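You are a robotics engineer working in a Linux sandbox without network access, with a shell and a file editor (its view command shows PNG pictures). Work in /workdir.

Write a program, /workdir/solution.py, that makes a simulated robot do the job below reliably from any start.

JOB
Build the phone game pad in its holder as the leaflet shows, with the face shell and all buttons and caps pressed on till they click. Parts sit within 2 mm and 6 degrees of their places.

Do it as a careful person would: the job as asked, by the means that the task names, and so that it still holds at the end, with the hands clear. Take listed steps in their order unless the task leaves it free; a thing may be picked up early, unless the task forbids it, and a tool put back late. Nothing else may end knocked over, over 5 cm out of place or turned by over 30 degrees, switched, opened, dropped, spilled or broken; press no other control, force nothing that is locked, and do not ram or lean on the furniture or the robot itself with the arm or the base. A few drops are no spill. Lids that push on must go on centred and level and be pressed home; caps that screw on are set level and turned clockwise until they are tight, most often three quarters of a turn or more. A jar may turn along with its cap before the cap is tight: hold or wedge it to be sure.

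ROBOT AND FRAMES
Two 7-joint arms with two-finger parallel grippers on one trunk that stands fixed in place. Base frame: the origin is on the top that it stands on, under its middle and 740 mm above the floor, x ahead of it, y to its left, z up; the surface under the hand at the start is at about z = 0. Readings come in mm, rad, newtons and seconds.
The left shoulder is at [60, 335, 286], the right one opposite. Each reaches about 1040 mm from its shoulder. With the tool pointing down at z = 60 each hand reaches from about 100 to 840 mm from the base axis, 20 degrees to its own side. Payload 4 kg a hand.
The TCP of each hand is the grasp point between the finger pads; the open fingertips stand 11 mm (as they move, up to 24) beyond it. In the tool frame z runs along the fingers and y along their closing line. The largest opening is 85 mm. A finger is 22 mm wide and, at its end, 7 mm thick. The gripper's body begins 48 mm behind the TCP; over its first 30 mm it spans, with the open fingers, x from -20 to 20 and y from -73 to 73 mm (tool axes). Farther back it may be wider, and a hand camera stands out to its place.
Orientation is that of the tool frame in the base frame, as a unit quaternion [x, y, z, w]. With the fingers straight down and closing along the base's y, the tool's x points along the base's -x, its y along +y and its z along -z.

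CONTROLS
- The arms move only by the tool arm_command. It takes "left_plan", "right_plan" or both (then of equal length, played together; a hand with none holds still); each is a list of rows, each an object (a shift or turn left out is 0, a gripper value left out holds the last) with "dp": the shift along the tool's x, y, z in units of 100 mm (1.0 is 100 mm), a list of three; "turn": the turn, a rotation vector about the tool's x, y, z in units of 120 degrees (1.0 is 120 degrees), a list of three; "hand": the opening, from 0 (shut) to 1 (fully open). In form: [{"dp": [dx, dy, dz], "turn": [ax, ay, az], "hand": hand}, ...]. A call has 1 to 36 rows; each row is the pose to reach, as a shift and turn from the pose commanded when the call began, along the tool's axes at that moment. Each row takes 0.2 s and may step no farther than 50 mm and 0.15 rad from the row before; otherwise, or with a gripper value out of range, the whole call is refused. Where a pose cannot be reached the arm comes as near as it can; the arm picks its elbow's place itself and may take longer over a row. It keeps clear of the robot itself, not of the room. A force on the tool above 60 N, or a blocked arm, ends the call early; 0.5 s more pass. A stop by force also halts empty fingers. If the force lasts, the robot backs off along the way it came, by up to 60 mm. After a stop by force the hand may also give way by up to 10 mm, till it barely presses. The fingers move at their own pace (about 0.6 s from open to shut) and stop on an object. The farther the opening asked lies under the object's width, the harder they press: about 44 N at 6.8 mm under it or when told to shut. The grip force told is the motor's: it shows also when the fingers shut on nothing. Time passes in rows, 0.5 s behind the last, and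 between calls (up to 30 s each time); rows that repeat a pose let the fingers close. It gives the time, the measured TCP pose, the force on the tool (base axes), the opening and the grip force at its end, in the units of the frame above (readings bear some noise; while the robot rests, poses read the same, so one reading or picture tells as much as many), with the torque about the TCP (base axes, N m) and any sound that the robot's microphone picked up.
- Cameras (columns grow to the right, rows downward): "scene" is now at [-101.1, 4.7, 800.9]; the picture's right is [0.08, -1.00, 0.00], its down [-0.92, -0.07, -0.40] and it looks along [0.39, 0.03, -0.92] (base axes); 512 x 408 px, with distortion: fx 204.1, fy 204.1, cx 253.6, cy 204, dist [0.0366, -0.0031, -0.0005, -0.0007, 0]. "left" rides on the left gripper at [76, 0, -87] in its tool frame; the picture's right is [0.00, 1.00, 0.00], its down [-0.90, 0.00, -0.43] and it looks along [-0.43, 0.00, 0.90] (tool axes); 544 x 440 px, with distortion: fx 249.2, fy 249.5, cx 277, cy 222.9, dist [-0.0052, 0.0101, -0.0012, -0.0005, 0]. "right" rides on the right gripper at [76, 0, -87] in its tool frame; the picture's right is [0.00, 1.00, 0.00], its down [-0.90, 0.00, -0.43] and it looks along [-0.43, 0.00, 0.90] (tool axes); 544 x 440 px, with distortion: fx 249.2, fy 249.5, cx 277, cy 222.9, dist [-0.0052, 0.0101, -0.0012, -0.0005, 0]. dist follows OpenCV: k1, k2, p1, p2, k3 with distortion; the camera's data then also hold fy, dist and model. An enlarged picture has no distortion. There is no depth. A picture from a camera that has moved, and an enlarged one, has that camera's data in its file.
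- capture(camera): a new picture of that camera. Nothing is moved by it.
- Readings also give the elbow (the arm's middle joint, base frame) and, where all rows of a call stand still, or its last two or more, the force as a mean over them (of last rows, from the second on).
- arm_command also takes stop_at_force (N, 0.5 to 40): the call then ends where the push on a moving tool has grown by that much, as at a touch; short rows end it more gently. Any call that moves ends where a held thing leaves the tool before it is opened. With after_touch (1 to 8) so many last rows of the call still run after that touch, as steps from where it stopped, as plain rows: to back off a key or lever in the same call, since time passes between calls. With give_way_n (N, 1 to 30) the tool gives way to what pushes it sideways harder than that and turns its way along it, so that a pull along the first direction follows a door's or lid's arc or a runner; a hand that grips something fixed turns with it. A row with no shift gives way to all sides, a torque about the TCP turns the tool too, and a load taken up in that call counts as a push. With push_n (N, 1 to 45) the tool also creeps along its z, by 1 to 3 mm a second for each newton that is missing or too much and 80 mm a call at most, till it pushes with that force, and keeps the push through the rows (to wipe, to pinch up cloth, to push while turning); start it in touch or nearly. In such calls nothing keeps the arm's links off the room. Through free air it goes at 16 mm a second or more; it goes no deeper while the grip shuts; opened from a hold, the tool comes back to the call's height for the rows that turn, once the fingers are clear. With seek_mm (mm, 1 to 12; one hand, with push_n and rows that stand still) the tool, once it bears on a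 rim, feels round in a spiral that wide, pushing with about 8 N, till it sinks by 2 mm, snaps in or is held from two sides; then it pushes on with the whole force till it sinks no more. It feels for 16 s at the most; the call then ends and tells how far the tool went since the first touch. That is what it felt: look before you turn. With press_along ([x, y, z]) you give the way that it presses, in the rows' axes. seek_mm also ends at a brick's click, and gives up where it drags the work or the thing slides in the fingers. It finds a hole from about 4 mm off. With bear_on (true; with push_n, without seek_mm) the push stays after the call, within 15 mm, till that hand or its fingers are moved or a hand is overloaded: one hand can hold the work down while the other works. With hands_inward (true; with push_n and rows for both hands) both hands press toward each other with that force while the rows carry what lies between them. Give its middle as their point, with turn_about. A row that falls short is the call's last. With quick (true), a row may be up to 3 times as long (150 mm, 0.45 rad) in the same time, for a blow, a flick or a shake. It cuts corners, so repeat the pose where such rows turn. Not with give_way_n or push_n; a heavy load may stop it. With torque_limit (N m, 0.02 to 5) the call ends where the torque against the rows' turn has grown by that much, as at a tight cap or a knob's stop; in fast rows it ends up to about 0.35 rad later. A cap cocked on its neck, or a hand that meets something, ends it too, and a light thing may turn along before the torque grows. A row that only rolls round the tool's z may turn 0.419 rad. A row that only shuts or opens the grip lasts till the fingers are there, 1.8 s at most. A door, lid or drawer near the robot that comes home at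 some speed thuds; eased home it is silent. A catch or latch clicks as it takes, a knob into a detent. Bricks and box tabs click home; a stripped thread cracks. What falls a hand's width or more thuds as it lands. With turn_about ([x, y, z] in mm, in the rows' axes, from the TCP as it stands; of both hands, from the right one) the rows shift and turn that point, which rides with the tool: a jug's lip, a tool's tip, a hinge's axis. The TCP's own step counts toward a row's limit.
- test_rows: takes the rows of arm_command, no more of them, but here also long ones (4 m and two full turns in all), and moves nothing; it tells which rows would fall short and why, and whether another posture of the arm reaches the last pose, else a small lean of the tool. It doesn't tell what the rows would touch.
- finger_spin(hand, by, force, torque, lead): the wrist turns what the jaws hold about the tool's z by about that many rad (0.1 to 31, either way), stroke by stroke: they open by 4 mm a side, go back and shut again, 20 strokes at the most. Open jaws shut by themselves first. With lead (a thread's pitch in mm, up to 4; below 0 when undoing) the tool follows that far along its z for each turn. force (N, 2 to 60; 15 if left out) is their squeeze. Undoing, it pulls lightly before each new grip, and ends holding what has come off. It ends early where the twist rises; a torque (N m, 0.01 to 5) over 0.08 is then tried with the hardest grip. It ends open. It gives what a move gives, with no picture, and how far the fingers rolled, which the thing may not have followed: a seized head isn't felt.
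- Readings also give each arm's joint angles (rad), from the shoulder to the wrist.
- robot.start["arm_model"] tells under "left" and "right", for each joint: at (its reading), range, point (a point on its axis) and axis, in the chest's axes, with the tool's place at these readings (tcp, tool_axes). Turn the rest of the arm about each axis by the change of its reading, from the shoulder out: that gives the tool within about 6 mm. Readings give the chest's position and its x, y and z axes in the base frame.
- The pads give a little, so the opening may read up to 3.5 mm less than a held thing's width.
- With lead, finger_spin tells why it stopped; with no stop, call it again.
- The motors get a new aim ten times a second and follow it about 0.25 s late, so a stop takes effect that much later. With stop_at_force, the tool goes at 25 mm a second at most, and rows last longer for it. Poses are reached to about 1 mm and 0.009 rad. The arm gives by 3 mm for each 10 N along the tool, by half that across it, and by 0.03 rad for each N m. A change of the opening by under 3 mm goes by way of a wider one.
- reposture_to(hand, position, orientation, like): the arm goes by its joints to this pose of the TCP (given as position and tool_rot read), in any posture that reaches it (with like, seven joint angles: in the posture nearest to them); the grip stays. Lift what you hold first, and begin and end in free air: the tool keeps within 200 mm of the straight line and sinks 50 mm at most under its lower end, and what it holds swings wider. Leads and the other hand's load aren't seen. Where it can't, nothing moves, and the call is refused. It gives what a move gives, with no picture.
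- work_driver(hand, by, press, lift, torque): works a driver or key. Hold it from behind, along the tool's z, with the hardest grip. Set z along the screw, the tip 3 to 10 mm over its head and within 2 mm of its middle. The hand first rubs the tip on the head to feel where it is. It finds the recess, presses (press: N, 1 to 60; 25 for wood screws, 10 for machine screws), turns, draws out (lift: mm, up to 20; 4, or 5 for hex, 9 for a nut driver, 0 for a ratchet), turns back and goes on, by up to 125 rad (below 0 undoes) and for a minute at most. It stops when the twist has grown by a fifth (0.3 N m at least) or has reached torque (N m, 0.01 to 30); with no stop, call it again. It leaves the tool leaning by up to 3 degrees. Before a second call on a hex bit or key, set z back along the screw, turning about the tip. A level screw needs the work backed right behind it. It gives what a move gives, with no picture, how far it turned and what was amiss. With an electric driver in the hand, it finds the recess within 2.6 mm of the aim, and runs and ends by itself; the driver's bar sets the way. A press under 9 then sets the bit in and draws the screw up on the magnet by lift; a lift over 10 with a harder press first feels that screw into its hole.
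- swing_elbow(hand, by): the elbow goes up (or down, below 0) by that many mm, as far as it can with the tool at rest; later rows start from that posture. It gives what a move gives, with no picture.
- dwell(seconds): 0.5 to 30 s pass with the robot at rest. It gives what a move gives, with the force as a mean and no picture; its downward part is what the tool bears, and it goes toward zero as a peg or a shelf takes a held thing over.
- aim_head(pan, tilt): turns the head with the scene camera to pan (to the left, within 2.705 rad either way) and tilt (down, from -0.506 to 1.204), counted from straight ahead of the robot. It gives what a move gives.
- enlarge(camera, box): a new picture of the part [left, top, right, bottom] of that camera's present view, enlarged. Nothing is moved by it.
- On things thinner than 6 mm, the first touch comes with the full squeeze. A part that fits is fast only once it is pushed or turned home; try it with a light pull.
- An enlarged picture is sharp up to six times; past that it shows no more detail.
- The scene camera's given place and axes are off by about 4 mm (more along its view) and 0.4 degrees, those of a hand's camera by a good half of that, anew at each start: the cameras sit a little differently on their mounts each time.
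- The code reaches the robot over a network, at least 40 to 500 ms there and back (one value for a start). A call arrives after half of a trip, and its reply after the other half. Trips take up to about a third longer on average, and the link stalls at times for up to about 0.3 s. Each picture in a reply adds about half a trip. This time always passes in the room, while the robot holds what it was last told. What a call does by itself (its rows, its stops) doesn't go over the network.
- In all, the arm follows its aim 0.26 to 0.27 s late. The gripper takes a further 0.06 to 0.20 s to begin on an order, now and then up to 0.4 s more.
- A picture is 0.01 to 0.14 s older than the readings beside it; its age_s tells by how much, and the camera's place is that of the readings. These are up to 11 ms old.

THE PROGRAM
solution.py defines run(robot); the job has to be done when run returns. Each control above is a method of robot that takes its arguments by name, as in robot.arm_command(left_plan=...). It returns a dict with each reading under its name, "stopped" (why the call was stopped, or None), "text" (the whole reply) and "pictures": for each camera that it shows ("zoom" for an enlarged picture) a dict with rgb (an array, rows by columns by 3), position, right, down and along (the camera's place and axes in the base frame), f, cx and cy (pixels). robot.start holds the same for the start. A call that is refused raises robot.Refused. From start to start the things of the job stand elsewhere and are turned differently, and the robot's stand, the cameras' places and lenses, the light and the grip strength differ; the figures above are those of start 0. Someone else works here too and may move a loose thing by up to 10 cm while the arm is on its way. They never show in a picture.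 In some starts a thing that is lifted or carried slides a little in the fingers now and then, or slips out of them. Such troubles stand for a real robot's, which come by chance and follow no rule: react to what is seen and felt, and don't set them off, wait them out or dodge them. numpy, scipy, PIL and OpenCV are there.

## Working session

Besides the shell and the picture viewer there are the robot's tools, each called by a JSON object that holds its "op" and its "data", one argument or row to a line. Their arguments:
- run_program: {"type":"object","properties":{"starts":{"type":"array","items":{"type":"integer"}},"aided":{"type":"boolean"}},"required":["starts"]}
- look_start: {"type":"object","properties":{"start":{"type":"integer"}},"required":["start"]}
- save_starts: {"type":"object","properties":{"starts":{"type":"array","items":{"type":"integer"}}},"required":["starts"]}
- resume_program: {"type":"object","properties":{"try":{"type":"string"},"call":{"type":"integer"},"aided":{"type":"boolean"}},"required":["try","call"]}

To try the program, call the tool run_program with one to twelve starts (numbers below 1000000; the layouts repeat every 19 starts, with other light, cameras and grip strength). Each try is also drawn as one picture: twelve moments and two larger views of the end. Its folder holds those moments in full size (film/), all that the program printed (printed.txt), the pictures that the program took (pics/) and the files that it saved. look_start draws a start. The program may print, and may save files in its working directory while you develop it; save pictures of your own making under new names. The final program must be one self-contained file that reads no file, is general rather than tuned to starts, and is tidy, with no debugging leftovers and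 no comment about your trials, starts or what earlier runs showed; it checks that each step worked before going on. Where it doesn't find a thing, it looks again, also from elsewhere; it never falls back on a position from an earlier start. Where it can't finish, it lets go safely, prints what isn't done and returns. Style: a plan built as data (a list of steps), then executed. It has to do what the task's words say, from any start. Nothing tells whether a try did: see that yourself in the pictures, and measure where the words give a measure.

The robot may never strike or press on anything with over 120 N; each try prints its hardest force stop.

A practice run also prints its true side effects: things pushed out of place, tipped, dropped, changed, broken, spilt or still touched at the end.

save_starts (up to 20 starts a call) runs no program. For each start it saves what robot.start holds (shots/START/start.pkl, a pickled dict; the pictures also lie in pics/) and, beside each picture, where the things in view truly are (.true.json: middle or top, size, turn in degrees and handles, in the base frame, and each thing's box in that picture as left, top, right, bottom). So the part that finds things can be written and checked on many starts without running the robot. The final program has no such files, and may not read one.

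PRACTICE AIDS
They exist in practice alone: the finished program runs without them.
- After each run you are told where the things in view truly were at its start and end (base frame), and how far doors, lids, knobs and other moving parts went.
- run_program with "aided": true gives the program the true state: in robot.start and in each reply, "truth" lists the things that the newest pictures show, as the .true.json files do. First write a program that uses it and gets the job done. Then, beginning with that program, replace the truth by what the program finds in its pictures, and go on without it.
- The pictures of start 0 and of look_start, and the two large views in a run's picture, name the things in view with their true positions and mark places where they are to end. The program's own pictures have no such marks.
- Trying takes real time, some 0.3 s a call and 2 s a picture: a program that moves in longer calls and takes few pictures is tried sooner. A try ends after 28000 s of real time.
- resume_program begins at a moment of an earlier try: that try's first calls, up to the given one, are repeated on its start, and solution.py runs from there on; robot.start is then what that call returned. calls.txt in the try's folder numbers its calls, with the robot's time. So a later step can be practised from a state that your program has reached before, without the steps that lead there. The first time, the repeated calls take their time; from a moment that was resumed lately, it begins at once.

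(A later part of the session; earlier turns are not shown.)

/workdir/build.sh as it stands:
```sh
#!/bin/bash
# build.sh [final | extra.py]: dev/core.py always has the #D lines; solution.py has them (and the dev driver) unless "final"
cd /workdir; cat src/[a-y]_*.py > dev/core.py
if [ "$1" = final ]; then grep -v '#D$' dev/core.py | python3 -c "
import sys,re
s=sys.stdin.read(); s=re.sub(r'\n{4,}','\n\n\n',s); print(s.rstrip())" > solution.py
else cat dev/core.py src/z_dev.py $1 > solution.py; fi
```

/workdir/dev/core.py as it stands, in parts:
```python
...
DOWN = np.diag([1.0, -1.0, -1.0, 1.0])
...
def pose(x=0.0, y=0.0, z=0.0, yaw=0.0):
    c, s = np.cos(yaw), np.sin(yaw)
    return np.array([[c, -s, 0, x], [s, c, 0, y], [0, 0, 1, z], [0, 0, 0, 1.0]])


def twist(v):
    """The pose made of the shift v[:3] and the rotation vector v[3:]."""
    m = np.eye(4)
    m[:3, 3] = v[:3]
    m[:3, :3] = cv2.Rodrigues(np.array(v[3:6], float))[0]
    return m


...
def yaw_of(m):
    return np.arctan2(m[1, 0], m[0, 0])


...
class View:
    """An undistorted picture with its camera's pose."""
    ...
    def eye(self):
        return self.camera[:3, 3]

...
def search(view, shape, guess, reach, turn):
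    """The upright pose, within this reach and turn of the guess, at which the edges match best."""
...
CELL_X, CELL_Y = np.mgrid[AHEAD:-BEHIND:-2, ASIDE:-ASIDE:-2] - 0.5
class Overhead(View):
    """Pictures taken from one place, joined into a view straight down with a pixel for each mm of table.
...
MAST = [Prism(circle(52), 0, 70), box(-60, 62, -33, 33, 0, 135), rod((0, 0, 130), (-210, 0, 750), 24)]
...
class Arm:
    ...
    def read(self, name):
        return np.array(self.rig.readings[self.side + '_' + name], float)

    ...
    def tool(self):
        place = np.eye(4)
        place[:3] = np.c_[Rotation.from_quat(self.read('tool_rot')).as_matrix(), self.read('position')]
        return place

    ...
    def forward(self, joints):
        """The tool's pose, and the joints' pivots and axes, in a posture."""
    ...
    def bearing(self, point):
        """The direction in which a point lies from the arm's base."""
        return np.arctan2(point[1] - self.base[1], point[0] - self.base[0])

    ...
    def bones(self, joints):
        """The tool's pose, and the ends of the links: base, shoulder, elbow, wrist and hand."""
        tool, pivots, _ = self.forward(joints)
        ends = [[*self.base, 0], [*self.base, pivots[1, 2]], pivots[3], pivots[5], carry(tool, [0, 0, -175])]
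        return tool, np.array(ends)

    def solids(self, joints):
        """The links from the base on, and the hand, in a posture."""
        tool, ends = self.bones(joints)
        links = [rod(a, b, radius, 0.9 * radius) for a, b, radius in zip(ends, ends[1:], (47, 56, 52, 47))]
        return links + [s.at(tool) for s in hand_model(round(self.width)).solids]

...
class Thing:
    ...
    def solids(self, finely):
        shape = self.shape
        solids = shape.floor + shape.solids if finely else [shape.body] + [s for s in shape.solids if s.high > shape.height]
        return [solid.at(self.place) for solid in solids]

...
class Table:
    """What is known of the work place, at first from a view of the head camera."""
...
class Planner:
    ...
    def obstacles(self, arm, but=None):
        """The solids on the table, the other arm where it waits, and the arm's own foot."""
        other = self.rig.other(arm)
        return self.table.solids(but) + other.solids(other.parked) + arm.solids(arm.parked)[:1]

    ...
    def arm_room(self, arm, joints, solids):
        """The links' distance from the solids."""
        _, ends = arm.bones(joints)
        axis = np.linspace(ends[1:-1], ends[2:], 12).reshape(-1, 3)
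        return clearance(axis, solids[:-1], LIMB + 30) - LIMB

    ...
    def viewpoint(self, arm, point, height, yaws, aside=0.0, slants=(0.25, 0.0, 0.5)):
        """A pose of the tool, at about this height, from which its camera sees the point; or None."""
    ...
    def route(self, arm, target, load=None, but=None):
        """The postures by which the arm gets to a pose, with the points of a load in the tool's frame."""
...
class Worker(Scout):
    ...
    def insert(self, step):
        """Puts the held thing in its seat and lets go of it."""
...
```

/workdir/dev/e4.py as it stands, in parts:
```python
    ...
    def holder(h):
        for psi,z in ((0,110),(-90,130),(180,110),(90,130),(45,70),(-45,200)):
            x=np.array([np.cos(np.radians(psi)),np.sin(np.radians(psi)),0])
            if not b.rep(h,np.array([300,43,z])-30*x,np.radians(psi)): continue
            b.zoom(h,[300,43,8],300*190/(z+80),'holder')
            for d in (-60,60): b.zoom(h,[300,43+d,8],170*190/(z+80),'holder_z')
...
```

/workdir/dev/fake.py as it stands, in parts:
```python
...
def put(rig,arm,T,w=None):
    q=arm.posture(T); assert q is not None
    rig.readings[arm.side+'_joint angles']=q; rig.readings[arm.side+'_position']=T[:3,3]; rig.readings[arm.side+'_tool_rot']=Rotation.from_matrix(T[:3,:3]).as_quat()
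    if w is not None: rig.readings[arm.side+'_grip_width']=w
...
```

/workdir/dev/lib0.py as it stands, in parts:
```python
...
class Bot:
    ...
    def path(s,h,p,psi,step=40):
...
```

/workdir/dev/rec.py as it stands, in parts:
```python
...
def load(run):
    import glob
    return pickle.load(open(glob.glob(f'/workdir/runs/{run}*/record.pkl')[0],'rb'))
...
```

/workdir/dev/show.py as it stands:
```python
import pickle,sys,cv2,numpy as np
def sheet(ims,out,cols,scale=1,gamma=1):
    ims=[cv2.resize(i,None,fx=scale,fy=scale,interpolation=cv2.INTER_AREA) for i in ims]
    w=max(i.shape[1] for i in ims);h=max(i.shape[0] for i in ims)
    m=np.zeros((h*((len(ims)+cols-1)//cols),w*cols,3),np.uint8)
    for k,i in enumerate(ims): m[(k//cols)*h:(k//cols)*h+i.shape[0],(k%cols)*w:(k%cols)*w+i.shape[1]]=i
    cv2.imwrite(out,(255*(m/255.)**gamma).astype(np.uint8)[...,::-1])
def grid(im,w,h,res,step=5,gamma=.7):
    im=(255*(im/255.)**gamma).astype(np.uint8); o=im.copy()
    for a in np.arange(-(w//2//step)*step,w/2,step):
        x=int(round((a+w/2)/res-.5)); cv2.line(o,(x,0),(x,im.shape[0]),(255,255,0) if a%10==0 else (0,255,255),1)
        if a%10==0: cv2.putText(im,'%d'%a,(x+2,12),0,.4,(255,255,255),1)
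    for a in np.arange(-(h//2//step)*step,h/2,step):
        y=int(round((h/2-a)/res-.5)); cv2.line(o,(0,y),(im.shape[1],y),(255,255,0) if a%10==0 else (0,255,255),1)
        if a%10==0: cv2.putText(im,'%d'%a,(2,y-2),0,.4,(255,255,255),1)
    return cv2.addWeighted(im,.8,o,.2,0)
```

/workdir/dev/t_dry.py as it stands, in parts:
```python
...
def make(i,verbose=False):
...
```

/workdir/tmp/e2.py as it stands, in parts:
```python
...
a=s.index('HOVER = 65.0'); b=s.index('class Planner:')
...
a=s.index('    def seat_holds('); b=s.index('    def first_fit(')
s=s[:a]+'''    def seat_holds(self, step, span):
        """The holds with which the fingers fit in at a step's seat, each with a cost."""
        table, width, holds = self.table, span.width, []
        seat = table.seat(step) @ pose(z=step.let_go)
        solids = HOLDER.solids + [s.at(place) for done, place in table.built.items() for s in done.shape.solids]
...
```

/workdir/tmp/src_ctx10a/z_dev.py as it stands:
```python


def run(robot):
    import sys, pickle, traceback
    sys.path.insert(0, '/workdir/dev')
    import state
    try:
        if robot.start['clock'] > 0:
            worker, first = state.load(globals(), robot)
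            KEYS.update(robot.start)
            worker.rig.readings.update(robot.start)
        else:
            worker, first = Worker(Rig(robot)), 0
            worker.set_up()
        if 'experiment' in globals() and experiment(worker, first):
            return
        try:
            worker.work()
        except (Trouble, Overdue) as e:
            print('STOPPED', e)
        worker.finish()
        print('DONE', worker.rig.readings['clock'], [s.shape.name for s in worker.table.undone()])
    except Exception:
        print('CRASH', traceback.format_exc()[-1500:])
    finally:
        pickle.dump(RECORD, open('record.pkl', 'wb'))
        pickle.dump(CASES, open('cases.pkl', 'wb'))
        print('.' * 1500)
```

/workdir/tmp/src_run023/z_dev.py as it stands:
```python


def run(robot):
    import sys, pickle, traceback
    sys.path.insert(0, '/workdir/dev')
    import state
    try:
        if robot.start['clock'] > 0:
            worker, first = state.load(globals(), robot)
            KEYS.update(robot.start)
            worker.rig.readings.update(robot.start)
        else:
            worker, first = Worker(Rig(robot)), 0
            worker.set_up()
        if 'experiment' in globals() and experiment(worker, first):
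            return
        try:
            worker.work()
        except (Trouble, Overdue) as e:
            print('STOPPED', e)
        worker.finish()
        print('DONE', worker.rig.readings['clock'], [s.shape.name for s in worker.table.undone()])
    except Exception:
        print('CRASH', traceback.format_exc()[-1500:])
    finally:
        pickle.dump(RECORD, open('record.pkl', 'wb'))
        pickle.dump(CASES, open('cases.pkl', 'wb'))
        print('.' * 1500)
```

View /workdir/runs/023_start313/film.png

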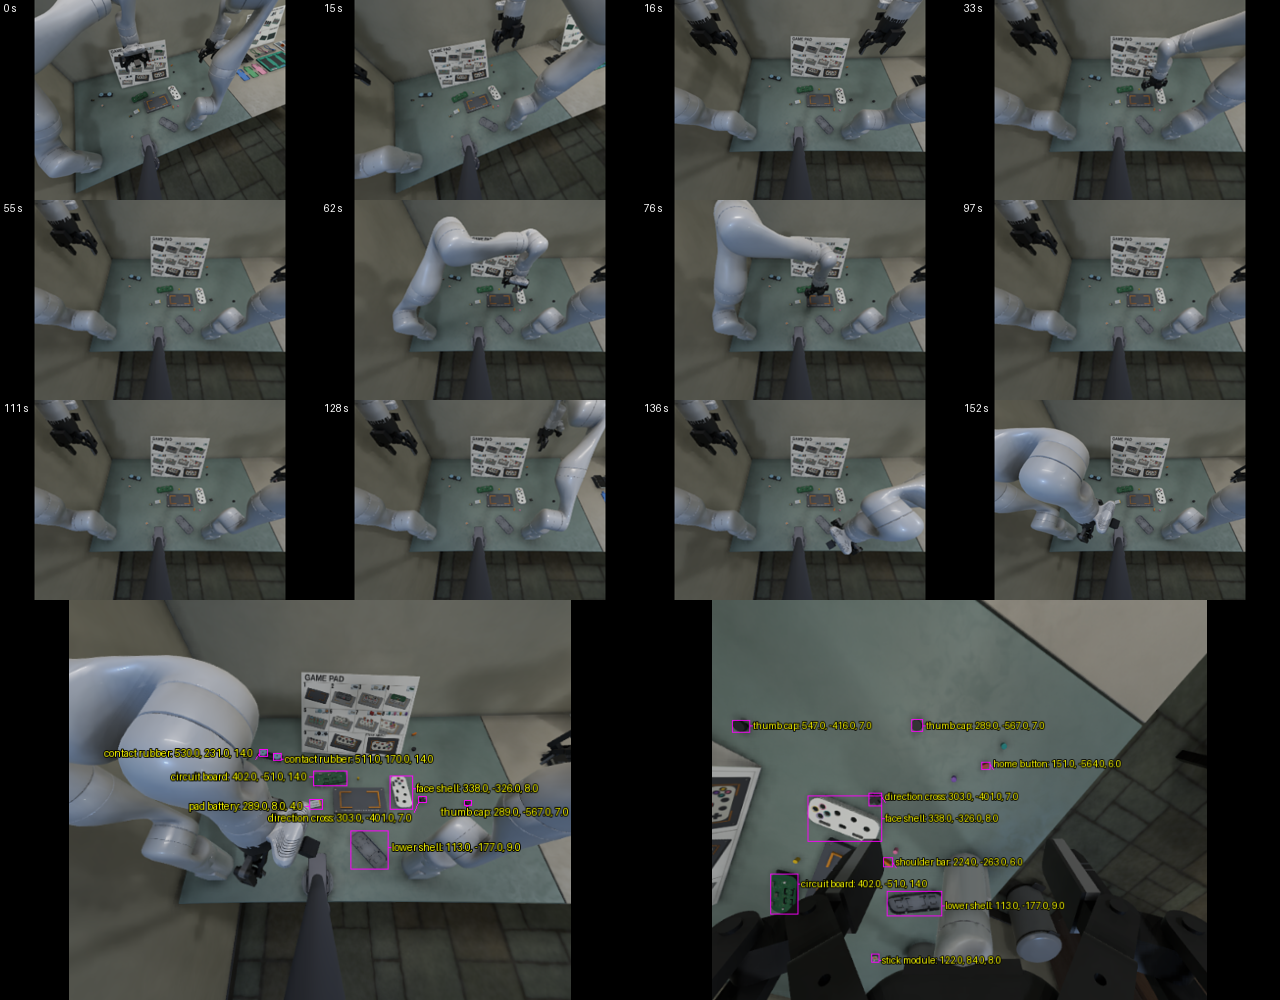

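```bash
cd /workdir && ls runs/023_start313 runs/023_start313/pics | head -70 | tr '\n' ' '; cat dev/rec.py | cut -c1-200; cat dev/fake.py | cut -c1-200; cat dev/t_survey.py | cut -c1-220
```

```text
runs/023_start313: calls.txt cases.pkl film film.png pics printed.txt record.pkl solution.py  runs/023_start313/pics: 000_left.json 000_left.png 000_right.json 000_right.png 000_scene.json 000_scene.png 006_scene.json 006_scene.png 007_zoom.json 007_zoom.png 008_zoom.json 008_zoom.png 009_zoom.json 009_zoom.png 010_zoom.json 010_zoom.png 011_zoom.json 011_zoom.png 012_zoom.json 012_zoom.png 013_zoom.json 013_zoom.png 014_zoom.json 014_zoom.png 015_zoom.json 015_zoom.png 016_zoom.json 016_zoom.png 017_zoom.json 017_zoom.png 018_zoom.json 018_zoom.png 019_zoom.json 019_zoom.png 020_zoom.json 020_zoom.png 021_zoom.json 021_zoom.png 022_zoom.json 022_zoom.png 025_zoom.json 025_zoom.png 027_zoom.json 027_zoom.png 030_zoom.json 030_zoom.png 032_zoom.json 032_zoom.png 035_zoom.json 035_zoom.png 037_zoom.json 037_zoom.png 042_zoom.json 042_zoom.png 044_zoom.json 044_zoom.png 047_zoom.json 047_zoom.png 049_zoom.json """rec.py RUN idx... : sheet of recorded views with the expected shape drawn"""
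import sys,pickle; sys.path.insert(0,'/workdir/dev')
from core import *
from show import sheet
SH={s.name:s for s in (LOWER,BOARD,FACE,BATTERY,MOTOR,STICK,RUBBER,CAP,CROSS,BAR,HOME,TEAL,PURPLE,YELLOW,PINK,HOLDER)}
def load(run):
    import glob
    return pickle.load(open(glob.glob(f'/workdir/runs/{run}*/record.pkl')[0],'rb'))
def view_of(r):
    side,tool,width,rgb,told,cam,f,c=r[:8]
    rgb=cv2.imdecode(rgb,1) if rgb.ndim<3 else rgb
    v=View({'rgb':rgb,'right':cam[:3,0],'down':cam[:3,1],'along':cam[:3,2],'position':cam[:3,3],'f':f,'cx':c[0],'cy':c[1]})
    v.told=told; v.blockers=[s.at(tool) for s in hand_model(round(width)).solids]; return v
def draw(im,v,shape,place,col=(255,0,0)):
    p,_=visible_edges(v,shape.tumbled if place[2,2]<.999 else shape,place)
    for u in v.project(carry(place,p)): cv2.circle(im,tuple(np.int32(u*16)),10,col,-1,cv2.LINE_AA,4)
if __name__=='__main__':
    R=load(sys.argv[1]); ims=[]
    raw='-r' in sys.argv
    for k in [int(a) for a in sys.argv[2:] if a[0]!='-']:
        r=R[k]; v=view_of(r); im=(255*(v.rgb/255.)**0.8).astype(np.uint8)
        if len(r)>8 and not raw: draw(im,v,SH[r[8]],r[9])
        cv2.putText(im,str(k),(4,16),0,.6,(255,255,0),2); ims.append(im)
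    sheet(ims,'/workdir/tmp/rec.png',3 if len(ims)>4 else 2)
import sys,pickle; sys.path.insert(0,'/workdir/dev')
from core import *
np.set_printoptions(suppress=True,precision=2,linewidth=160)
class Fake:
    class Refused(Exception): pass
    def __init__(s,i): s.start=pickle.load(open(f'/workdir/shots/{i}/start.pkl','rb'))
def put(rig,arm,T,w=None):
    q=arm.posture(T); assert q is not None
    rig.readings[arm.side+'_joint angles']=q; rig.readings[arm.side+'_position']=T[:3,3]; rig.readings[arm.side+'_tool_rot']=Rotation.from_matrix(T[:3,:3]).as_quat()
    if w is not None: rig.readings[arm.side+'_grip_width']=w
INV={LOWER:1,BATTERY:1,MOTOR:2,BOARD:1,RUBBER:2,STICK:2,FACE:1,HOME:1,BAR:2,TEAL:1,PURPLE:1,YELLOW:1,PINK:1,CAP:2,CROSS:1}
NAME={'pad battery':'battery','play button':'button'}
import os; os.environ['OMP_NUM_THREADS']=os.environ['OPENBLAS_NUM_THREADS']='1'
from fake import *
import core,time
cv2.setNumThreads(1)
def world(i):
    d=pickle.load(open(f'data/survey{i}.pkl','rb')); rig=Rig(Fake(i))
    put(rig,rig.arms[0],pose(330,260,430,np.radians(-15))@DOWN); put(rig,rig.arms[1],pose(330,-330,430,0)@DOWN)
    body=MAST+[s for a in rig.arms for s in a.solids(a.joints)]
    sc=dict(d['scene']); K=np.array([[sc['f'],0,sc['cx']],[0,sc['f'],sc['cy']],[0,0,1]]); sc['rgb']=cv2.undistort(sc['rgb'],K,sc['dist'])
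    V=[View(sc)]+[View(p) for p in d['tiles']]
    T=Table(Overhead(V,body)); T.find_parts(Overhead(V,body)); n1=len(T.loose)
    for k in (0,4):
        if T.missing(): T.find_parts(Overhead([View(p) for p in d['hand'][k:k+4]],body))
    missed=[t['name'] for t in d['truth'].values() if 'leaflet' not in t['name'] and not [x for x in T.loose if NAME.get(t['name'],t['name']) in x.shape.name and norm(x.place[:2,3]-t['centre'][:2])<26]]
    return (i,n1,len(T.loose),[s.name for s in T.missing()],missed)
from multiprocessing import Pool
for r in Pool(2).map(world,range(19)): print(*r)
```

```bash
cd /workdir && for s in 316 317 319 321; do echo "== $s"; grep -v '^\.\.\.\.' runs/023_start$s/printed.txt | grep -B7 -A1 "TROUBLE" | grep -v recognise | cut -c1-190 | head -64; done
```

```text
== 316
--- 0 lower shell 105.1 call 56
  grip right [177.34 224.53  21.19] -71.05 opening 70 hold [ 0.    0.   21.19  0.    0.    0.  ]
  inspect 12 lower shell [177.7  225.53   0.  ] -72.08 moved 1.06 share 0.89
  at grip False [-0.67  0.52 -0.41 -0.11 -0.34  0.1 ] [0.4 0.6 0.3]
  shut 60.00 20.2 [-0.6   0.65 -0.41 -0.11 -0.34  0.1 ]
  >> stopped stopped in row 1 (right hand): the held thing left the tool; the commanded pose is now the measured one
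TROUBLE the part slipped out of the fingers
  SLIP at [175.5 226.1  34. ] 145.60
--
--- 3 rumble motor 333.3 call 160
  grip left [280.09 497.04  28.3 ] 62.31 opening 22 hold [ 0.    0.   28.3   0.    0.   -1.57]
  inspect 29 rumble motor [280.34 498.67   0.  ] 149.40 moved 1.66 share 0.84
  at grip False [ 0.38  0.19  0.9   0.1   0.06 -0.03] [-0.3 -0.2 -0.4]
  shut 11.90 13.7 [-0.06 -0.36 -0.2   0.25  0.01 -0.03]
  >> stopped stopped (left hand): the held thing left the tool; the commanded pose is now the measured one
TROUBLE the part slipped out of the fingers
  SLIP at [381.8 367.8  59.1] 356.50
--
  placed 66 [-0.21  0.05  0.2 ] 0.92
--- 13 purple button 919.2 call 487
  grip left [ 178.25 -359.54   30.8 ] -105.00 opening 20 hold [ 0.78 -2.9  30.8   0.    0.    1.83]
  refused [ 0.86  0.52 -0.04  1.89  0.02  0.73  0.66] [1.4  1.17 0.   0.53 0.   1.43 0.43]
  refused [ 1.12  0.85 -0.04  1.22  0.04  1.08  0.52] [1.4  1.17 0.   0.53 0.   1.43 0.43]
  refused [ 1.25  1.01 -0.06  0.87  0.05  1.26  0.46] [1.4  1.17 0.   0.53 0.   1.43 0.43]
  refused [ 1.31  1.09 -0.06  0.71  0.05  1.34  0.43] [1.4  1.17 0.   0.53 0.   1.43 0.43]
TROUBLE reposture_to was refused: it found no way there; nothing moved
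  grip left [ 178.97 -359.84   30.8 ] -120.00 opening 20 hold [ 0.78 -2.9  30.8   0.    0.    1.83]
  refused [ 1.31  1.09 -0.06  0.71  0.05  1.34  0.43] [1.4  1.18 0.   0.53 0.   1.44 0.7 ]
TROUBLE reposture_to was refused: it found no way there; nothing moved
  grip left [ 179.59 -364.56   30.8 ] -45.00 opening 20 hold [ 0.78 -2.9  30.8   0.    0.   -1.31]
== 317
  in hand 13 [ 1.19 -0.73 -0.12] share 0.52 width 59.80
  over seat [ -0.09  -0.89 -10.2   -0.24  -0.4   -0.02]
  in seat True [ 0.91  0.01 -2.5  -0.16 -0.32  0.06] [-0.2 -0.6  1.2] deep 0.29
  leant [ 0.71 -0.09 -2.4  -0.16 -0.32  0.06] [1.2 0.6 7.1]
  >> {'the left tool went since the first touch': [0.2, -0.9, -0.4]}
  >> stopped stopped in row 2 (left hand): it sank and bears again, or is held from two sides; the commanded pose is now the measured one
  leant [-0.49  0.21 -2.   -0.56 -0.08 -1.07] [0.1 1.4 5.4]
TROUBLE the lower shell does not go in
  set down [ 335.5 -236.5    0. ] tilt 0.00 lean 0.00 fall 0.00
--
  in seat True [-0.33 -0.09  0.2  -0.    0.16  0.06] [0.7 0.  1. ] deep 0.39
  placed 16 [ 0.7  -0.23  0.02] 0.79
--- 1 battery 173.2 call 103
  grip right [148.36 331.27  26.97] 3.75 opening 37.70 hold [ 2.03  0.   26.97  0.    0.26  0.  ]
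  inspect 17 battery [145.8  330.64   0.  ] 2.18 moved 0.74 share 0.74
  >> {'right hand out of reach, approached as far as the arm can': "row 8 (row 8: the arm would meet the robot's body; short by 3.0 mm and 0.0 rad)"}
TROUBLE the right arm falls short
  >> {'right hand out of reach, approached as far as the arm can': "row 1 (row 1: the arm would meet the robot's body; short by 4.0 mm and 0.0 rad)"}
TROUBLE the right arm falls short
  survey: missing []
--
  set down [207.5 211.5   0. ] tilt 0.00 lean 35.00 fall 0.00
  on mat [-0.67 -0.01  0.7 ] [ 0.3  0.  -0.1]
  grip right [206.83 211.49  26.43] 1.93 opening 37.70 hold [ 0.    0.   26.43  0.    0.    0.  ]
  inspect 22 battery [207.63 211.55   0.  ] 2.19 moved 0.81 share 0.97
  at grip False [ 0.56  0.07 -0.17 -0.11 -0.   -0.1 ] [ 0.3 -0.2 -0.4]
  shut 20.70 0.0 [ 0.65  0.48  0.93 -0.11 -0.   -0.1 ]
TROUBLE the fingers did not get the battery
  survey: missing []
== 319
  centred [ 0.31  0.36 -0.   -0.16 -0.16  0.08] [ 2.2 -0.8 -0.3]
  placed 39 [0.32 0.6  2.  ] 0.98
--- 9 face shell 459.6 call 275
  grip left [ 165.17 -207.36   23.69] -45.00 opening 70 hold [ 0.    0.   23.69  0.    0.    0.  ]
  inspect 40 face shell [ 164.78 -208.19    0.  ] -45.99 moved 0.92 share 0.99
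  at grip True [ 0.22 -0.79 -8.31  0.09  0.21  0.16] [-1.   0.8  1.2]
TROUBLE something is in the way of the fingers
  survey: missing []
== 321
  set down [239.5 211.5   0. ] tilt 0.00 lean 15.00 fall 0.00
  on mat [ 0.79  0.14 -0.5 ] [-0.3  0.1 -0.5]
  grip right [242.16 213.98  27.8 ] 51.37 opening 26 hold [-3.   -0.   27.8  -0.   -0.   -3.14]
  inspect 37 stick module [241.31 211.2    0.  ] -38.79 moved 1.11 share 0.99
  at grip False [-0.58  0.61  0.5  -0.1  -0.05  0.13] [-0.1 -1.   0.3]
  shut 8.50 0.1 [-0.51  0.55  0.4  -0.1  -0.05  0.13]
TROUBLE the fingers did not get the stick module
  survey: missing []
```

```bash
cd /workdir && for s in 317 319 321; do grep -v '^\.\.\.\.' runs/023_start$s/printed.txt | grep -A9 "TROUBLE the fingers\|TROUBLE something" | grep "inspect\|candidate" | head -2 | cut -c1-150; done; echo == 320; grep -v '^\.\.\.\.' runs/023_start320/printed.txt | grep "explore\|missing\|candidate\|^--- [34] \|inspect.*motor" | cut -c1-110 | awk '{printf "%s |", $0; if (NR%2==0) print ""}' | head -30; echo; echo == 310; grep -v '^\.\.\.\.' runs/023_start310/printed.txt | sed -n '/^--- 7/,/^--- 8/p' | grep -v "attitude\|recognise\|gather\|explore" | cut -c1-130 | head -50
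```

```text
  candidate 23 3 battery 38.26 [259.09 180.48   4.7 ] tilt 1.07 rating 0.79
  inspect 26 battery [258.18 180.59   0.  ] 2.37 moved 0.92 share 0.99
  candidate 41 3 face shell 84.96 [ 169.75 -151.47    7.99] tilt 0.31 rating 0.97
  candidate 41 3 face shell 84.96 [ 159.35 -137.01    8.01] tilt 0.50 rating 0.50
  candidate 38 3 stick module 24.69 [252.51 205.12  12.69] tilt 106.17 rating -0.06
  candidate 41 3 stick module 125 [164.21 241.74   7.64] tilt 1.86 rating 0.84
== 320
  missing ['battery', 'rumble motor', 'stick module'] |  explore [143.5 539.5   5. ] ['battery', 'rumble motor', 'stick module'] |
  explore [237.5 725.5   5. ] ['battery', 'rumble motor'] |  explore [ 121.5 -392.5    5. ] ['rumble motor'] |
  explore [ 89.5 387.5   5. ] ['rumble motor'] |  explore [85.5  3.5  5. ] ['rumble motor'] |
  explore [627.5 471.5   5. ] ['rumble motor'] |  explore [  29.5 -272.5    5. ] ['rumble motor'] |
  explore [ 29.5 273.5   5. ] ['rumble motor'] |  explore [ 121.5 -344.5    5. ] ['rumble motor'] |
  explore [-52.5  53.5   5. ] ['rumble motor'] |  explore [119.5 349.5   5. ] ['rumble motor'] |
  explore [-52.5 -50.5   5. ] ['rumble motor'] |  inspect 30 rumble motor [215.37 394.95   0.  ] 131.33 moved 3.57 share 0.90 |
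  inspect 31 rumble motor [383.98 226.51   0.  ] 136.46 moved 1.42 share 0.70 |--- 3 rumble motor 380.3 call 182 |
  explore [  -2.5 -308.5    5. ] ['rumble motor'] |  explore [ -2.5 307.5   5. ] ['rumble motor'] |
  explore [ 89.5 787.5   5. ] ['rumble motor'] |  explore [697.5 407.5   5. ] ['rumble motor'] |
  explore [61.5 49.5  5. ] ['rumble motor'] |  explore [-52.5 789.5   5. ] ['rumble motor'] |
  explore [ -52.5 -420.5    5. ] ['rumble motor'] |  explore [ 71.5 267.5   5. ] ['rumble motor'] |
  explore [697.5 789.5   5. ] ['rumble motor'] |  explore [697.5 -24.5   5. ] ['rumble motor'] |
  explore [ 697.5 -420.5    5. ] ['rumble motor'] |  candidate 42 3 rumble motor 125 [261.11 247.86  29.08] tilt 124.87 rating 0.43 |
  candidate 42 3 rumble motor 125 [221.8  251.07  17.06] tilt 9.06 rating 0.37 |  candidate 42 3 rumble motor 125 [244.01 215.83  31.48] tilt 107.56 rating 0.33 |
  candidate 42 3 rumble motor 125 [262.26 198.6   17.19] tilt 70.18 rating 0.33 |  survey: missing ['rumble motor'] |
  candidate 45 3 rumble motor 30 [304.74   4.35   6.83] tilt 158.69 rating 0.32 |  candidate 45 3 rumble motor 30 [304.74   4.36   6.85] tilt 158.56 rating 0.32 |
  candidate 48 3 rumble motor 30 [ 248.62 -265.54    4.27] tilt 162.26 rating 0.47 |  candidate 48 3 rumble motor 30 [ 249.22 -263.86    3.69] tilt 175.17 rating 0.42 |
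  candidate 51 3 rumble motor 30 [ 231.78 -115.09    6.92] tilt 155.48 rating 0.38 |  candidate 51 3 rumble motor 30 [ 231.19 -112.41    6.79] tilt 155.56 rating 0.37 |
  explore [143.5 525.5   5. ] ['rumble motor'] |  explore [243.5 717.5   5. ] ['rumble motor'] |
  explore [ 119.5 -392.5    5. ] ['rumble motor'] |  explore [85.5  3.5  5. ] ['rumble motor'] |
  explore [ 85.5 389.5   5. ] ['rumble motor'] |  explore [627.5 471.5   5. ] ['rumble motor'] |
  candidate 60 3 rumble motor 27.08 [572.06 451.32   5.19] tilt 1.88 rating 0.75 |  inspect 63 rumble motor [572.62 450.67   0.  ] 31.45 moved 0.85 share 0.94 |
  inspect 64 rumble motor [400.22 212.57   0.  ] -3.80 moved 1.02 share 0.77 |--- 4 circuit board 875.1 call 339 |

== 310
--- 7 stick module 605.4 call 318
  grip right [204.45 263.81  27.8 ] 82.50 opening 26 hold [ 3.    0.   27.8  -0.   -0.   -3.14]
  inspect 52 stick module [204.93 267.28   0.  ] -8.61 moved 0.50 share 0.98
  at grip False [ 0.3  -0.63  0.    0.    0.   -0.33] [ 0.   0.5 -0.8]
  shut 16.00 26.6 [ 0.14 -0.3  -0.3   0.    0.   -0.33]
  >> stopped stopped (right hand): the held thing left the tool; the commanded pose is now the measured one
TROUBLE the part slipped out of the fingers
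  SLIP at [289.5 -48.2  82.8] 637.50
  candidate 53 3 stick module 125 [262.56 -77.24  22.14] tilt 103.18 rating 0.44
  candidate 53 3 stick module 125 [ 254.49 -116.87   17.93] tilt 113.00 rating 0.40
  candidate 53 3 stick module 125 [258.43 -52.1   22.23] tilt 141.63 rating 0.37
  candidate 53 3 stick module 125 [289.72 -46.4   22.26] tilt 145.60 rating 0.32
  survey: missing ['stick module']
  candidate 71 3 stick module 30 [ 549.75 -217.14   46.1 ] tilt 99.64 rating 0.48
  candidate 71 3 stick module 30 [ 540.47 -235.9    13.76] tilt 116.98 rating 0.39
  candidate 71 3 stick module 30 [ 546.02 -215.8    13.31] tilt 150.89 rating 0.35
  candidate 74 3 stick module 24.69 [ 552.07 -213.93   36.95] tilt 91.81 rating 0.39
  candidate 74 3 stick module 24.69 [ 557.12 -212.06   53.67] tilt 130.31 rating 0.38
  candidate 74 3 stick module 24.69 [ 533.98 -227.59    8.35] tilt 129.09 rating 0.32
  candidate 77 3 stick module 30 [532.84  76.73  11.61] tilt 91.35 rating 0.35
  candidate 77 3 stick module 30 [533.91 148.16  10.13] tilt 101.36 rating 0.34
  candidate 77 3 stick module 30 [533.13  88.68  14.06] tilt 97.07 rating 0.32
  candidate 80 3 stick module 125 [334.43 -88.52  19.26] tilt 116.77 rating 0.43
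  candidate 80 3 stick module 125 [ 257.35 -114.77   24.33] tilt 101.85 rating 0.41
  candidate 80 3 stick module 125 [266.39 -81.93  19.77] tilt 130.32 rating 0.40
  candidate 80 3 stick module 125 [263.55 -56.07  20.83] tilt 107.59 rating 0.35
  candidate 83 3 stick module 125 [255.02 -78.62  18.55] tilt 91.38 rating 0.48
  candidate 83 3 stick module 125 [ 254.94 -122.18   18.53] tilt 91.07 rating 0.47
  candidate 83 3 stick module 125 [257.19 -14.87  22.54] tilt 68.95 rating 0.42
  candidate 83 3 stick module 125 [155.94 -76.83   7.78] tilt 99.98 rating -0.09
  candidate 86 3 stick module 24.69 [ 259.54 -115.61   23.26] tilt 58.85 rating 0.34
  candidate 86 3 stick module 24.69 [267.38 -38.97  27.14] tilt 121.47 rating 0.33
  candidate 86 3 stick module 24.69 [260.16 -82.83  17.95] tilt 125.92 rating 0.30
  candidate 89 3 stick module 125 [260.42  -2.31  25.54] tilt 68.52 rating 0.41
  candidate 89 3 stick module 125 [326.23   3.65  17.92] tilt 127.61 rating 0.36
  candidate 89 3 stick module 125 [354.06  88.47  14.71] tilt 101.09 rating -0.11
  candidate 92 3 stick module 125 [190.7  -19.81   6.34] tilt 127.44 rating 0.68
  candidate 92 3 stick module 125 [254.4   -1.73  19.84] tilt 90.97 rating 0.53
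  candidate 92 3 stick module 125 [254.63  32.57  11.03] tilt 168.07 rating 0.32
  candidate 92 3 stick module 125 [157.01  90.8    8.56] tilt 105.10 rating -0.11
  candidate 95 3 stick module 24.69 [190.39 -19.9    6.53] tilt 128.21 rating 0.64
  candidate 95 3 stick module 24.69 [190.41 -19.9    6.48] tilt 128.35 rating 0.63
  stray grip right [190.27 -19.91  35.39] width 16 26 lean 0.00 
  at grip False [ 0.43  0.45 -0.21 -0.34 -0.13 -0.34] [ 0.5  1.2 -0.3]
  shut 15.90 26.2 [ 0.57 -0.04 -0.21 -0.34 -0.13 -0.34]
  set down [161.59 108.84   6.85] tilt 60.71 lean 67.50 fall 0.00
  on mat [-0.56  0.48  0.56] [-0.2 -0.5  2.3]
  candidate 98 3 stick module 24.69 [161.88 106.42   7.76] tilt 0.84 rating 0.74
  placed 101 [ 0.26 -1.13  0.  ] 0.89
  placed 102 [0.68 0.17 0.  ] 0.92
```

```bash
cd /workdir && timeout 100 python3 dev/rec.py 023_start313 12 13 14 15 16 17 -r 2>&1 | tail -3; python3 - <<'EOF'
import sys; sys.path.insert(0,'/workdir/dev')
from rec import *
R=load('023_start313'); print(len(R))
for k,r in enumerate(R[12:],12): print(k,r[0],r[1][:3,3].round(),np.degrees(yaw_of(r[1])).round())
EOF
```

```text
19
12 right [ 142. -528.  190.] -67.0
13 right [ 247. -707.  190.] -64.0
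14 left [197. 347. 260.] -39.0
15 right [ 125. -478.  260.] -66.0
16 right [ 85.  -8. 190.] 86.0
17 right [ 673. -467.  190.] -99.0
18 right [ -16. -187.  260.] 118.0
```

View /workdir/tmp/rec.png

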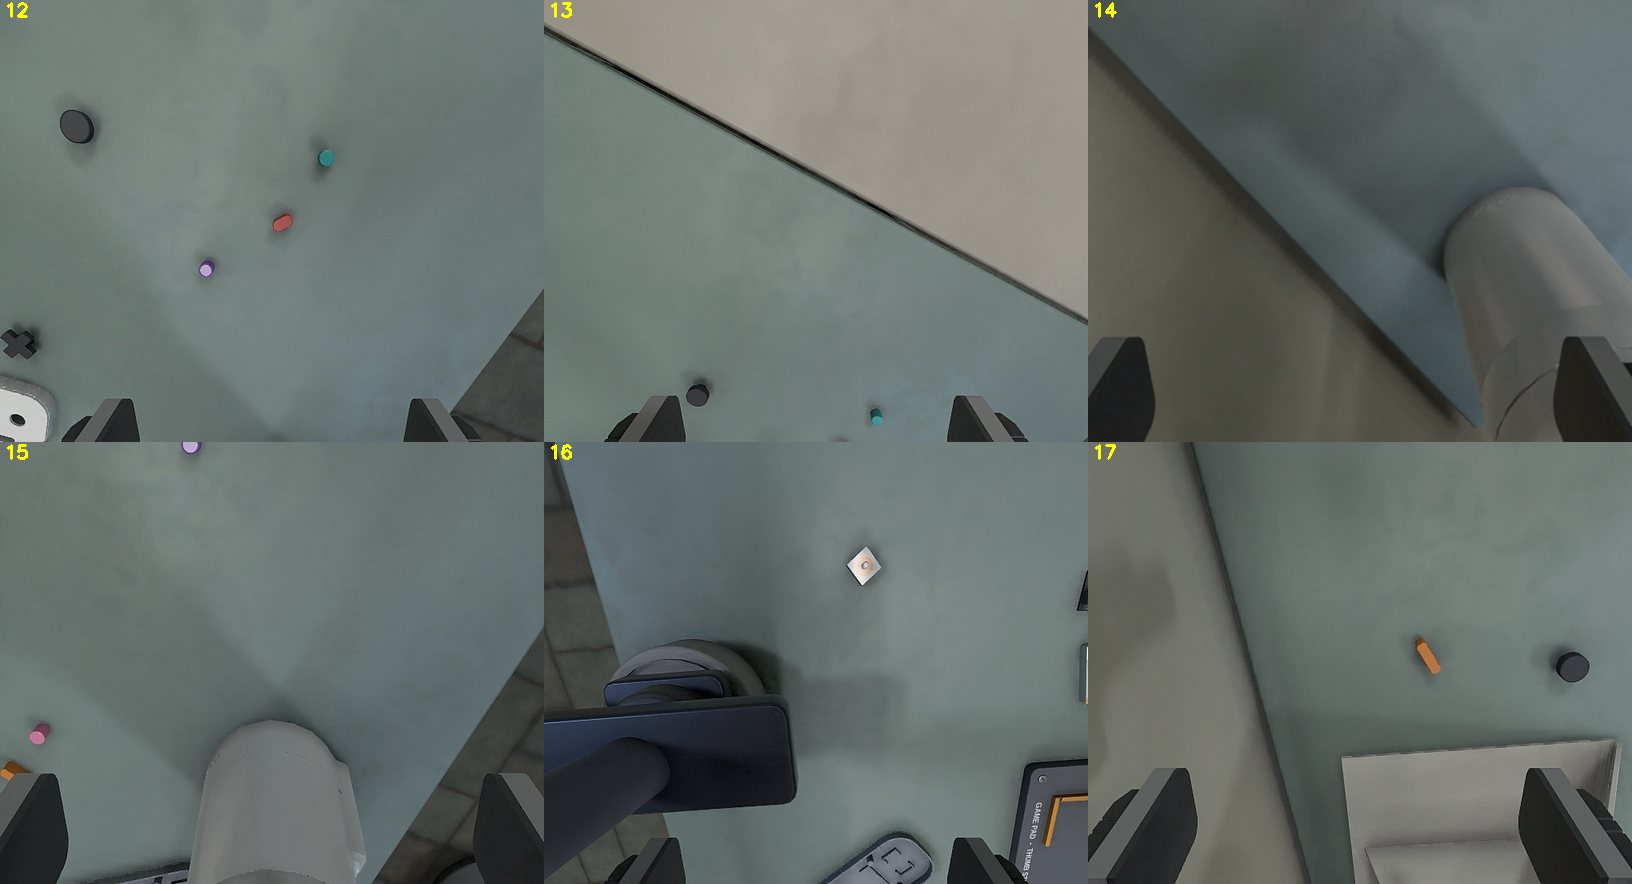

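```bash
cd /workdir && cat > tmp/c1.py <<'EOF'
import sys; sys.path.insert(0,'/workdir/dev')
from t_dry import *
W=make(9); a=W.rig.arms[0]; T=W.table; P=W.planner
print([ (np.round(s.bounds[0]),np.round(s.bounds[1])) for s in T.tall[3:5]], a.base, a.parked)
p=np.array([11.5,291.5,5]); tool=P.viewpoint(a,p,190,a.bearing(p)+np.array([0,0.8,-0.8,1.6,-1.6,2.4,-2.4]))
print(tool[:3,3],np.degrees(yaw_of(tool)))
r=P.route(a,tool); q0=a.joints; sol=P.obstacles(a)
for q in r:
    for s in np.linspace(0,1,9):
        j=q0+s*(q-q0); t,e=a.bones(j); print(j.round(2),'elbow',e[2].round(),'wrist',e[3].round(),'wall %.0f mast %.0f'%(P.arm_room(a,j,T.tall[3:5]+[0]),P.arm_room(a,j,T.tall[:3]+[0])))
    q0=q; print()
EOF
timeout 100 python3 tmp/c1.py | cut -c1-150; cat runs/023_start313/pics/006_scene.json | head -c 400; ls runs/023_start313/film
```

```text
[(array([  748., -2000.,     0.]), array([2000., 2000., 2000.])), (array([-2000.,   442.,     0.]), array([2000., 2000., 2000.]))] [ 59.9 329.9] [ 0.5
[-85.19 304.07 260.  ] 172.59145373521824
{"position": [-96.5, -0.1, 804.8], "right": [-0.0005, -1.0, 0.0], "down": [-0.8917, 0.0004, -0.4526], "along": [0.4526, -0.0002, -0.8917], "f": 234.6, "cx": 253.6, "cy": 204.0, "fy": 234.7, "dist": [0.0366, -0.0031, -0.0005, -0.0007, 0], "model": "radial", "age_s": 0.085}00_0s.png
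01_15s.png
02_16s.png
03_33s.png
04_55s.png
05_62s.png
06_76s.png
07_97s.png
08_111s.png
09_128s.png
10_136s.png
11_152s.pngTraceback (most recent call last):
  File "/workdir/tmp/c1.py", line 7, in <module>
    r=P.route(a,tool); q0=a.joints; sol=P.obstacles(a)
  File "/workdir/dev/core.py", line 1720, in route
    raise Refusal('the %s arm finds no way there' % arm.side)
core.Refusal: the left arm finds no way there
```

```bash
cd /workdir && cat > solution.py <<'EOF'
def run(robot):
    s = robot.start
    print({k: s[k] for k in s if k.startswith('left_') or 'chest' in k})
    print(robot.dwell(seconds=0.5)['text'][:900])
EOF
grep -n "" runs/023_start313/calls.txt | tail -3
```

```text
65:65 145.1 s reposture_to
66:66 149.4 s reposture_to
67:67 151.6 s reposture_to
```

{"op": "resume_program", "data": {
  "try": "runs/023_start313",
  "call": 67
}}

```text
start 313: the program ran to its end; ended at 153 s after 1 calls; force stops 0; side effects: none; picture: runs/024_start313/film.png
truly, at the start (base frame, mm): lower shell middle [113.0, -177.0, 9.0], turned 39.0 degrees; pad battery middle [289.0, 8.0, 4.0], turned 101.0 degrees; circuit board middle [402.0, -51.0, 14.0], turned -80.0 degrees; rumble motor middle [509.0, 305.0, 5.0], turned 165.0 degrees; stick module middle [122.0, 84.0, 8.0], turned 36.0 degrees; contact rubber middle [530.0, 231.0, 14.0], turned -107.0 degrees; rumble motor middle [271.0, 59.0, 5.0], turned -4.0 degrees; stick module middle [432.0, 239.0, 8.0], turned -162.0 degrees; contact rubber middle [511.0, 170.0, 14.0], turned -107.0 degrees; face shell middle [338.0, -326.0, 8.0], turned 3.0 degrees; shoulder bar middle [224.0, -263.0, 6.0], turned -15.0 degrees; thumb cap middle [289.0, -567.0, 7.0], turned 66.0 degrees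; shoulder bar middle [634.0, -435.0, 6.0], turned -66.0 degrees; thumb cap middle [547.0, -416.0, 7.0], turned -57.0 degrees; direction cross middle [303.0, -401.0, 7.0], turned 62.0 degrees; play button middle [402.0, -166.0, 6.0], turned 11.0 degrees
truly, at the end (base frame, mm): lower shell middle [113.0, -177.0, 9.0], turned 39.0 degrees; pad battery middle [289.0, 8.0, 4.0], turned 101.0 degrees; circuit board middle [402.0, -51.0, 14.0], turned -80.0 degrees; rumble motor middle [509.0, 305.0, 5.0], turned 165.0 degrees; stick module middle [122.0, 84.0, 8.0], turned 36.0 degrees; contact rubber middle [530.0, 231.0, 14.0], turned -107.0 degrees; rumble motor middle [271.0, 59.0, 5.0], turned -4.0 degrees; stick module middle [432.0, 239.0, 8.0], turned -162.0 degrees; contact rubber middle [511.0, 170.0, 14.0], turned -107.0 degrees; face shell middle [338.0, -326.0, 8.0], turned 3.0 degrees; shoulder bar middle [224.0, -263.0, 6.0], turned -15.0 degrees; thumb cap middle [289.0, -567.0, 7.0], turned 66.0 degrees; shoulder bar middle [634.0, -435.0, 6.0], turned -66.0 degrees; thumb cap middle [547.0, -416.0, 7.0], turned -57.0 degrees; direction cross middle [303.0, -401.0, 7.0], turned 62.0 degrees; home button middle [151.0, -564.0, 6.0], turned -129.0 degrees
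{'left_position': [20.3, 92.4, 358.7], 'left_tool_rot': [-0.588, 0.808, 0.009, 0.009], 'left_ft_force': [-0.8, 0.0, -0.4], 'left_wrist_torque': [0.01, -0.03, -0.01], 'left_grip_width': 85.1, 'left_finger_force': 0.1, 'left_joint angles': [1.674, -0.15, -0.049, 1.827, -0.005, 1.491, 0.162], 'left_elbow': [71.2, 391.2, 702.1], 'chest position': [-0.1, 0.2, 285.9], 'chest axes': [[1.0, 0.0, 0.0], [0.0, 1.0, 0.0], [0.0, 0.0, 1.0]]}
clock: 152.7
left_position: [20.3, 92.4, 358.6]
left_tool_rot: [-0.59, 0.807, 0.009, 0.009]
left_ft_force: [-0.5, -0.1, -0.1]
left_mean force: [-0.17, 0.15, 0.13]
left_wrist_torque: [-0.01, 0.02, 0.0]
left_grip_width: 85.1
left_finger_force: 0.0
left_joint angles: [1.672, -0.15, -0.049, 1.827, -0.007, 1.489, 0.161]
left_elbow: [71.2, 391.2, 702.1]
right_position: [205.0, -580.9, 330.0]
right_tool_rot: [0.866, -0.501, 0.001, 0.0]
right_ft_force: [-0.5, -0.2, -0.5]
right_mean force: [0.07, -0.05, 0.12]
right_wrist_torque: [-0.03, 0.05, 0.01]
right_grip_width: 85.0
right_finger_force: 0.0
right_joint angles: [-0.958, -0.045, 0.093, 1.829, 0.002, 1.356, 0.0]
right_elbow: [46.5, -316.4, 707.1]
chest position: [-0.1, 0.1, 285.9]
chest axes: [[1.0, 0.0, 0.0], [0.0, 1.0, 0.0001], [0.0, -0.0001, 1.0]]
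head pan, tilt: [0.0, 1.101]
hardest press of base, trunk or arm so far: 34 N
stops so far: 1
```

```bash
cd /workdir && ./build.sh && cat > tmp/c2.py <<'EOF'
import sys; sys.path.insert(0,'/workdir/dev')
from t_dry import *
W=make(9); a=W.rig.arms[0]; T=W.table; P=W.planner
j=np.array([1.674,-0.15,-0.049,1.827,-0.005,1.491,0.162]); t,e=a.bones(j); print(t[:3,3],e.round(1), a.forward(j)[1].round(1))
print('wall %.0f mast %.0f'%(P.arm_room(a,j,T.tall[3:5]+[0]),P.arm_room(a,j,T.tall[:3]+[0])))
for i in range(19):
    W=make(i); T=W.table; print(i,'wall y %.0f x %.0f holder'%(T.tall[4].bounds[0][1],T.tall[3].bounds[0][0]),T.holder[:2,3].round(),[a.parked[:2].round(2) for a in W.rig.arms])
EOF
timeout 100 python3 tmp/c2.py | cut -c1-150
```

```text
[ 20.15  92.12 358.81] [[ 59.9 329.9   0. ]
 [ 59.9 329.9 285.7]
 [ 71.7 392.2 701.6]
 [ 18.3  84.2 668.2]
 [ 19.1  87.6 533.7]] [[ 59.9 329.9 157.4]
 [ 65.3 329.3 285.7]
 [ 74.9 360.  493.7]
 [ 71.7 392.2 701.6]
 [ 34.3 188.2 679.5]
 [ 18.3  84.2 668.2]
 [ 19.2  88.5 500.9]]
wall -8 mast 30
0 wall y 664 x 770 holder [302.  39.] [array([-0.53, -0.04]), array([-1.05, -0.04])]
1 wall y 650 x 720 holder [252.  37.] [array([-0.53, -0.04]), array([-1.05, -0.04])]
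2 wall y 766 x 762 holder [301. 140.] [array([-1.05, -0.04]), array([-1.05, -0.04])]
3 wall y 602 x 766 holder [302. -11.] [array([-0.53, -0.04]), array([-1.05, -0.04])]
4 wall y 444 x 760 holder [ 302. -163.] [array([0.42, 0.7 ]), array([-1.05, -0.04])]
5 wall y 650 x 774 holder [302.  39.] [array([-0.53, -0.04]), array([-1.05, -0.04])]
6 wall y 556 x 762 holder [302. -63.] [array([-0.27, -0.04]), array([-1.05, -0.04])]
7 wall y 696 x 754 holder [302.  89.] [array([-0.79, -0.04]), array([-1.05, -0.04])]
8 wall y 692 x 714 holder [253.  88.] [array([-0.79, -0.04]), array([-1.05, -0.04])]
9 wall y 442 x 748 holder [ 303. -161.] [array([0.54, 0.73]), array([-1.05, -0.04])]
10 wall y 646 x 772 holder [302.  41.] [array([-0.53, -0.04]), array([-1.05, -0.04])]
11 wall y 752 x 756 holder [302. 139.] [array([-1.05, -0.04]), array([-1.05, -0.04])]
12 wall y 648 x 762 holder [303.  39.] [array([-0.53, -0.04]), array([-1.05, -0.04])]
13 wall y 660 x 766 holder [303.  38.] [array([-0.53, -0.04]), array([-1.05, -0.04])]
14 wall y 554 x 768 holder [303. -63.] [array([-0.27, -0.04]), array([-1.05, -0.04])]
15 wall y 548 x 762 holder [302. -61.] [array([-0.27, -0.04]), array([-1.05, -0.04])]
16 wall y 798 x 704 holder [253. 190.] [array([-1.05, -0.04]), array([-1.05, -0.04])]
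17 wall y 646 x 760 holder [302.  37.] [array([-0.53, -0.04]), array([-1.05, -0.04])]
18 wall y 638 x 748 holder [304.  38.] [array([-0.53, -0.04]), array([-1.05, -0.04])]
```

```bash
cd /workdir && cat > dev/pics.py <<'EOF'
"""the head pictures of a run"""
import os; os.environ['OMP_NUM_THREADS']=os.environ['OPENBLAS_NUM_THREADS']='1'
import sys,json,glob; sys.path.insert(0,'/workdir/dev')
from t_dry import *
def picture(f):
    d=json.load(open(f[:-4]+'.json')); d['rgb']=cv2.imread(f)[...,::-1].copy(); return d
def head(run):
    d=glob.glob(f'/workdir/runs/{run}*')[0]; fs=sorted(glob.glob(d+'/pics/*_zoom.png'))[:15]
    v=[float(x) for x in re.search(r'head \[(.*?)\]',open(d+'/printed.txt').read()).group(1).split()]
    H=twist(np.array(v)/[1,1,1,1e3,1e3,1e3]); n=int(d.split('start')[1]); W=make(n%19)
    for a in W.rig.arms: put(W.rig,a,pose(a.base[0]+270,a.base[1],430)@DOWN)
    hiding=MAST+[s for a in W.rig.arms for s in a.solids(a.joints)]
    return [picture(f) for f in fs],H,hiding,n
EOF
cat > tmp/c3.py <<'EOF'
import sys; sys.path.insert(0,'/workdir/dev')
from pics import *
def one(r):
    ps,H,hid,n=head(r); out=[n]
    for h in (np.eye(4),H):
        T=Table(Overhead([View(p,h) for p in ps],hid)); out+=['| left %.0f right %.0f back %.0f'%(CELL_Y[T.mat].max()-T.holder[1,3],CELL_Y[T.mat].min()-T.holder[1,3],CELL_X[T.mat].max()-T.holder[0,3])]
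    return out
from multiprocessing import Pool
for o in Pool(2).imap(one,[os.path.basename(d) for d in sorted(glob.glob('runs/02[23]_*'))]): print(*o)
EOF
timeout 250 python3 tmp/c3.py | cut -c1-150
```

```text
200 | left 593 right -605 back 445 | left 599 right -605 back 449
201 | left 607 right -607 back 451 | left 608 right -612 back 455
202 | left 593 right -595 back 439 | left 595 right -597 back 443
203 | left 591 right -597 back 447 | left 593 right -599 back 443
204 | left 597 right -597 back 445 | left 597 right -597 back 443
205 | left 601 right -601 back 447 | left 611 right -605 back 451
206 | left 597 right -593 back 438 | left 599 right -599 back 446
207 | left 597 right -599 back 448 | left 599 right -599 back 442
208 | left 597 right -601 back 445 | left 595 right -597 back 440
209 | left 599 right -595 back 443 | left 599 right -599 back 445
210 | left 601 right -607 back 454 | left 597 right -605 back 450
211 | left 588 right -598 back 444 | left 594 right -602 back 447
305 | left 599 right -601 back 446 | left 601 right -601 back 444
306 | left 598 right -596 back 441 | left 602 right -602 back 447
307 | left 593 right -601 back 440 | left 596 right -598 back 445
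308 | left 594 right -582 back 440 | left 600 right -586 back 445
309 | left 595 right -601 back 449 | left 599 right -601 back 447
310 | left 591 right -591 back 434 | left 595 right -597 back 442
313 | left 600 right -602 back 446 | left 618 right -616 back 452
316 | left 591 right -593 back 443 | left 593 right -599 back 445
317 | left 601 right -607 back 447 | left 599 right -601 back 445
319 | left 595 right -591 back 441 | left 595 right -597 back 441
320 | left 597 right -603 back 446 | left 607 right -615 back 452
321 | left 601 right -603 back 442 | left 599 right -605 back 445
```

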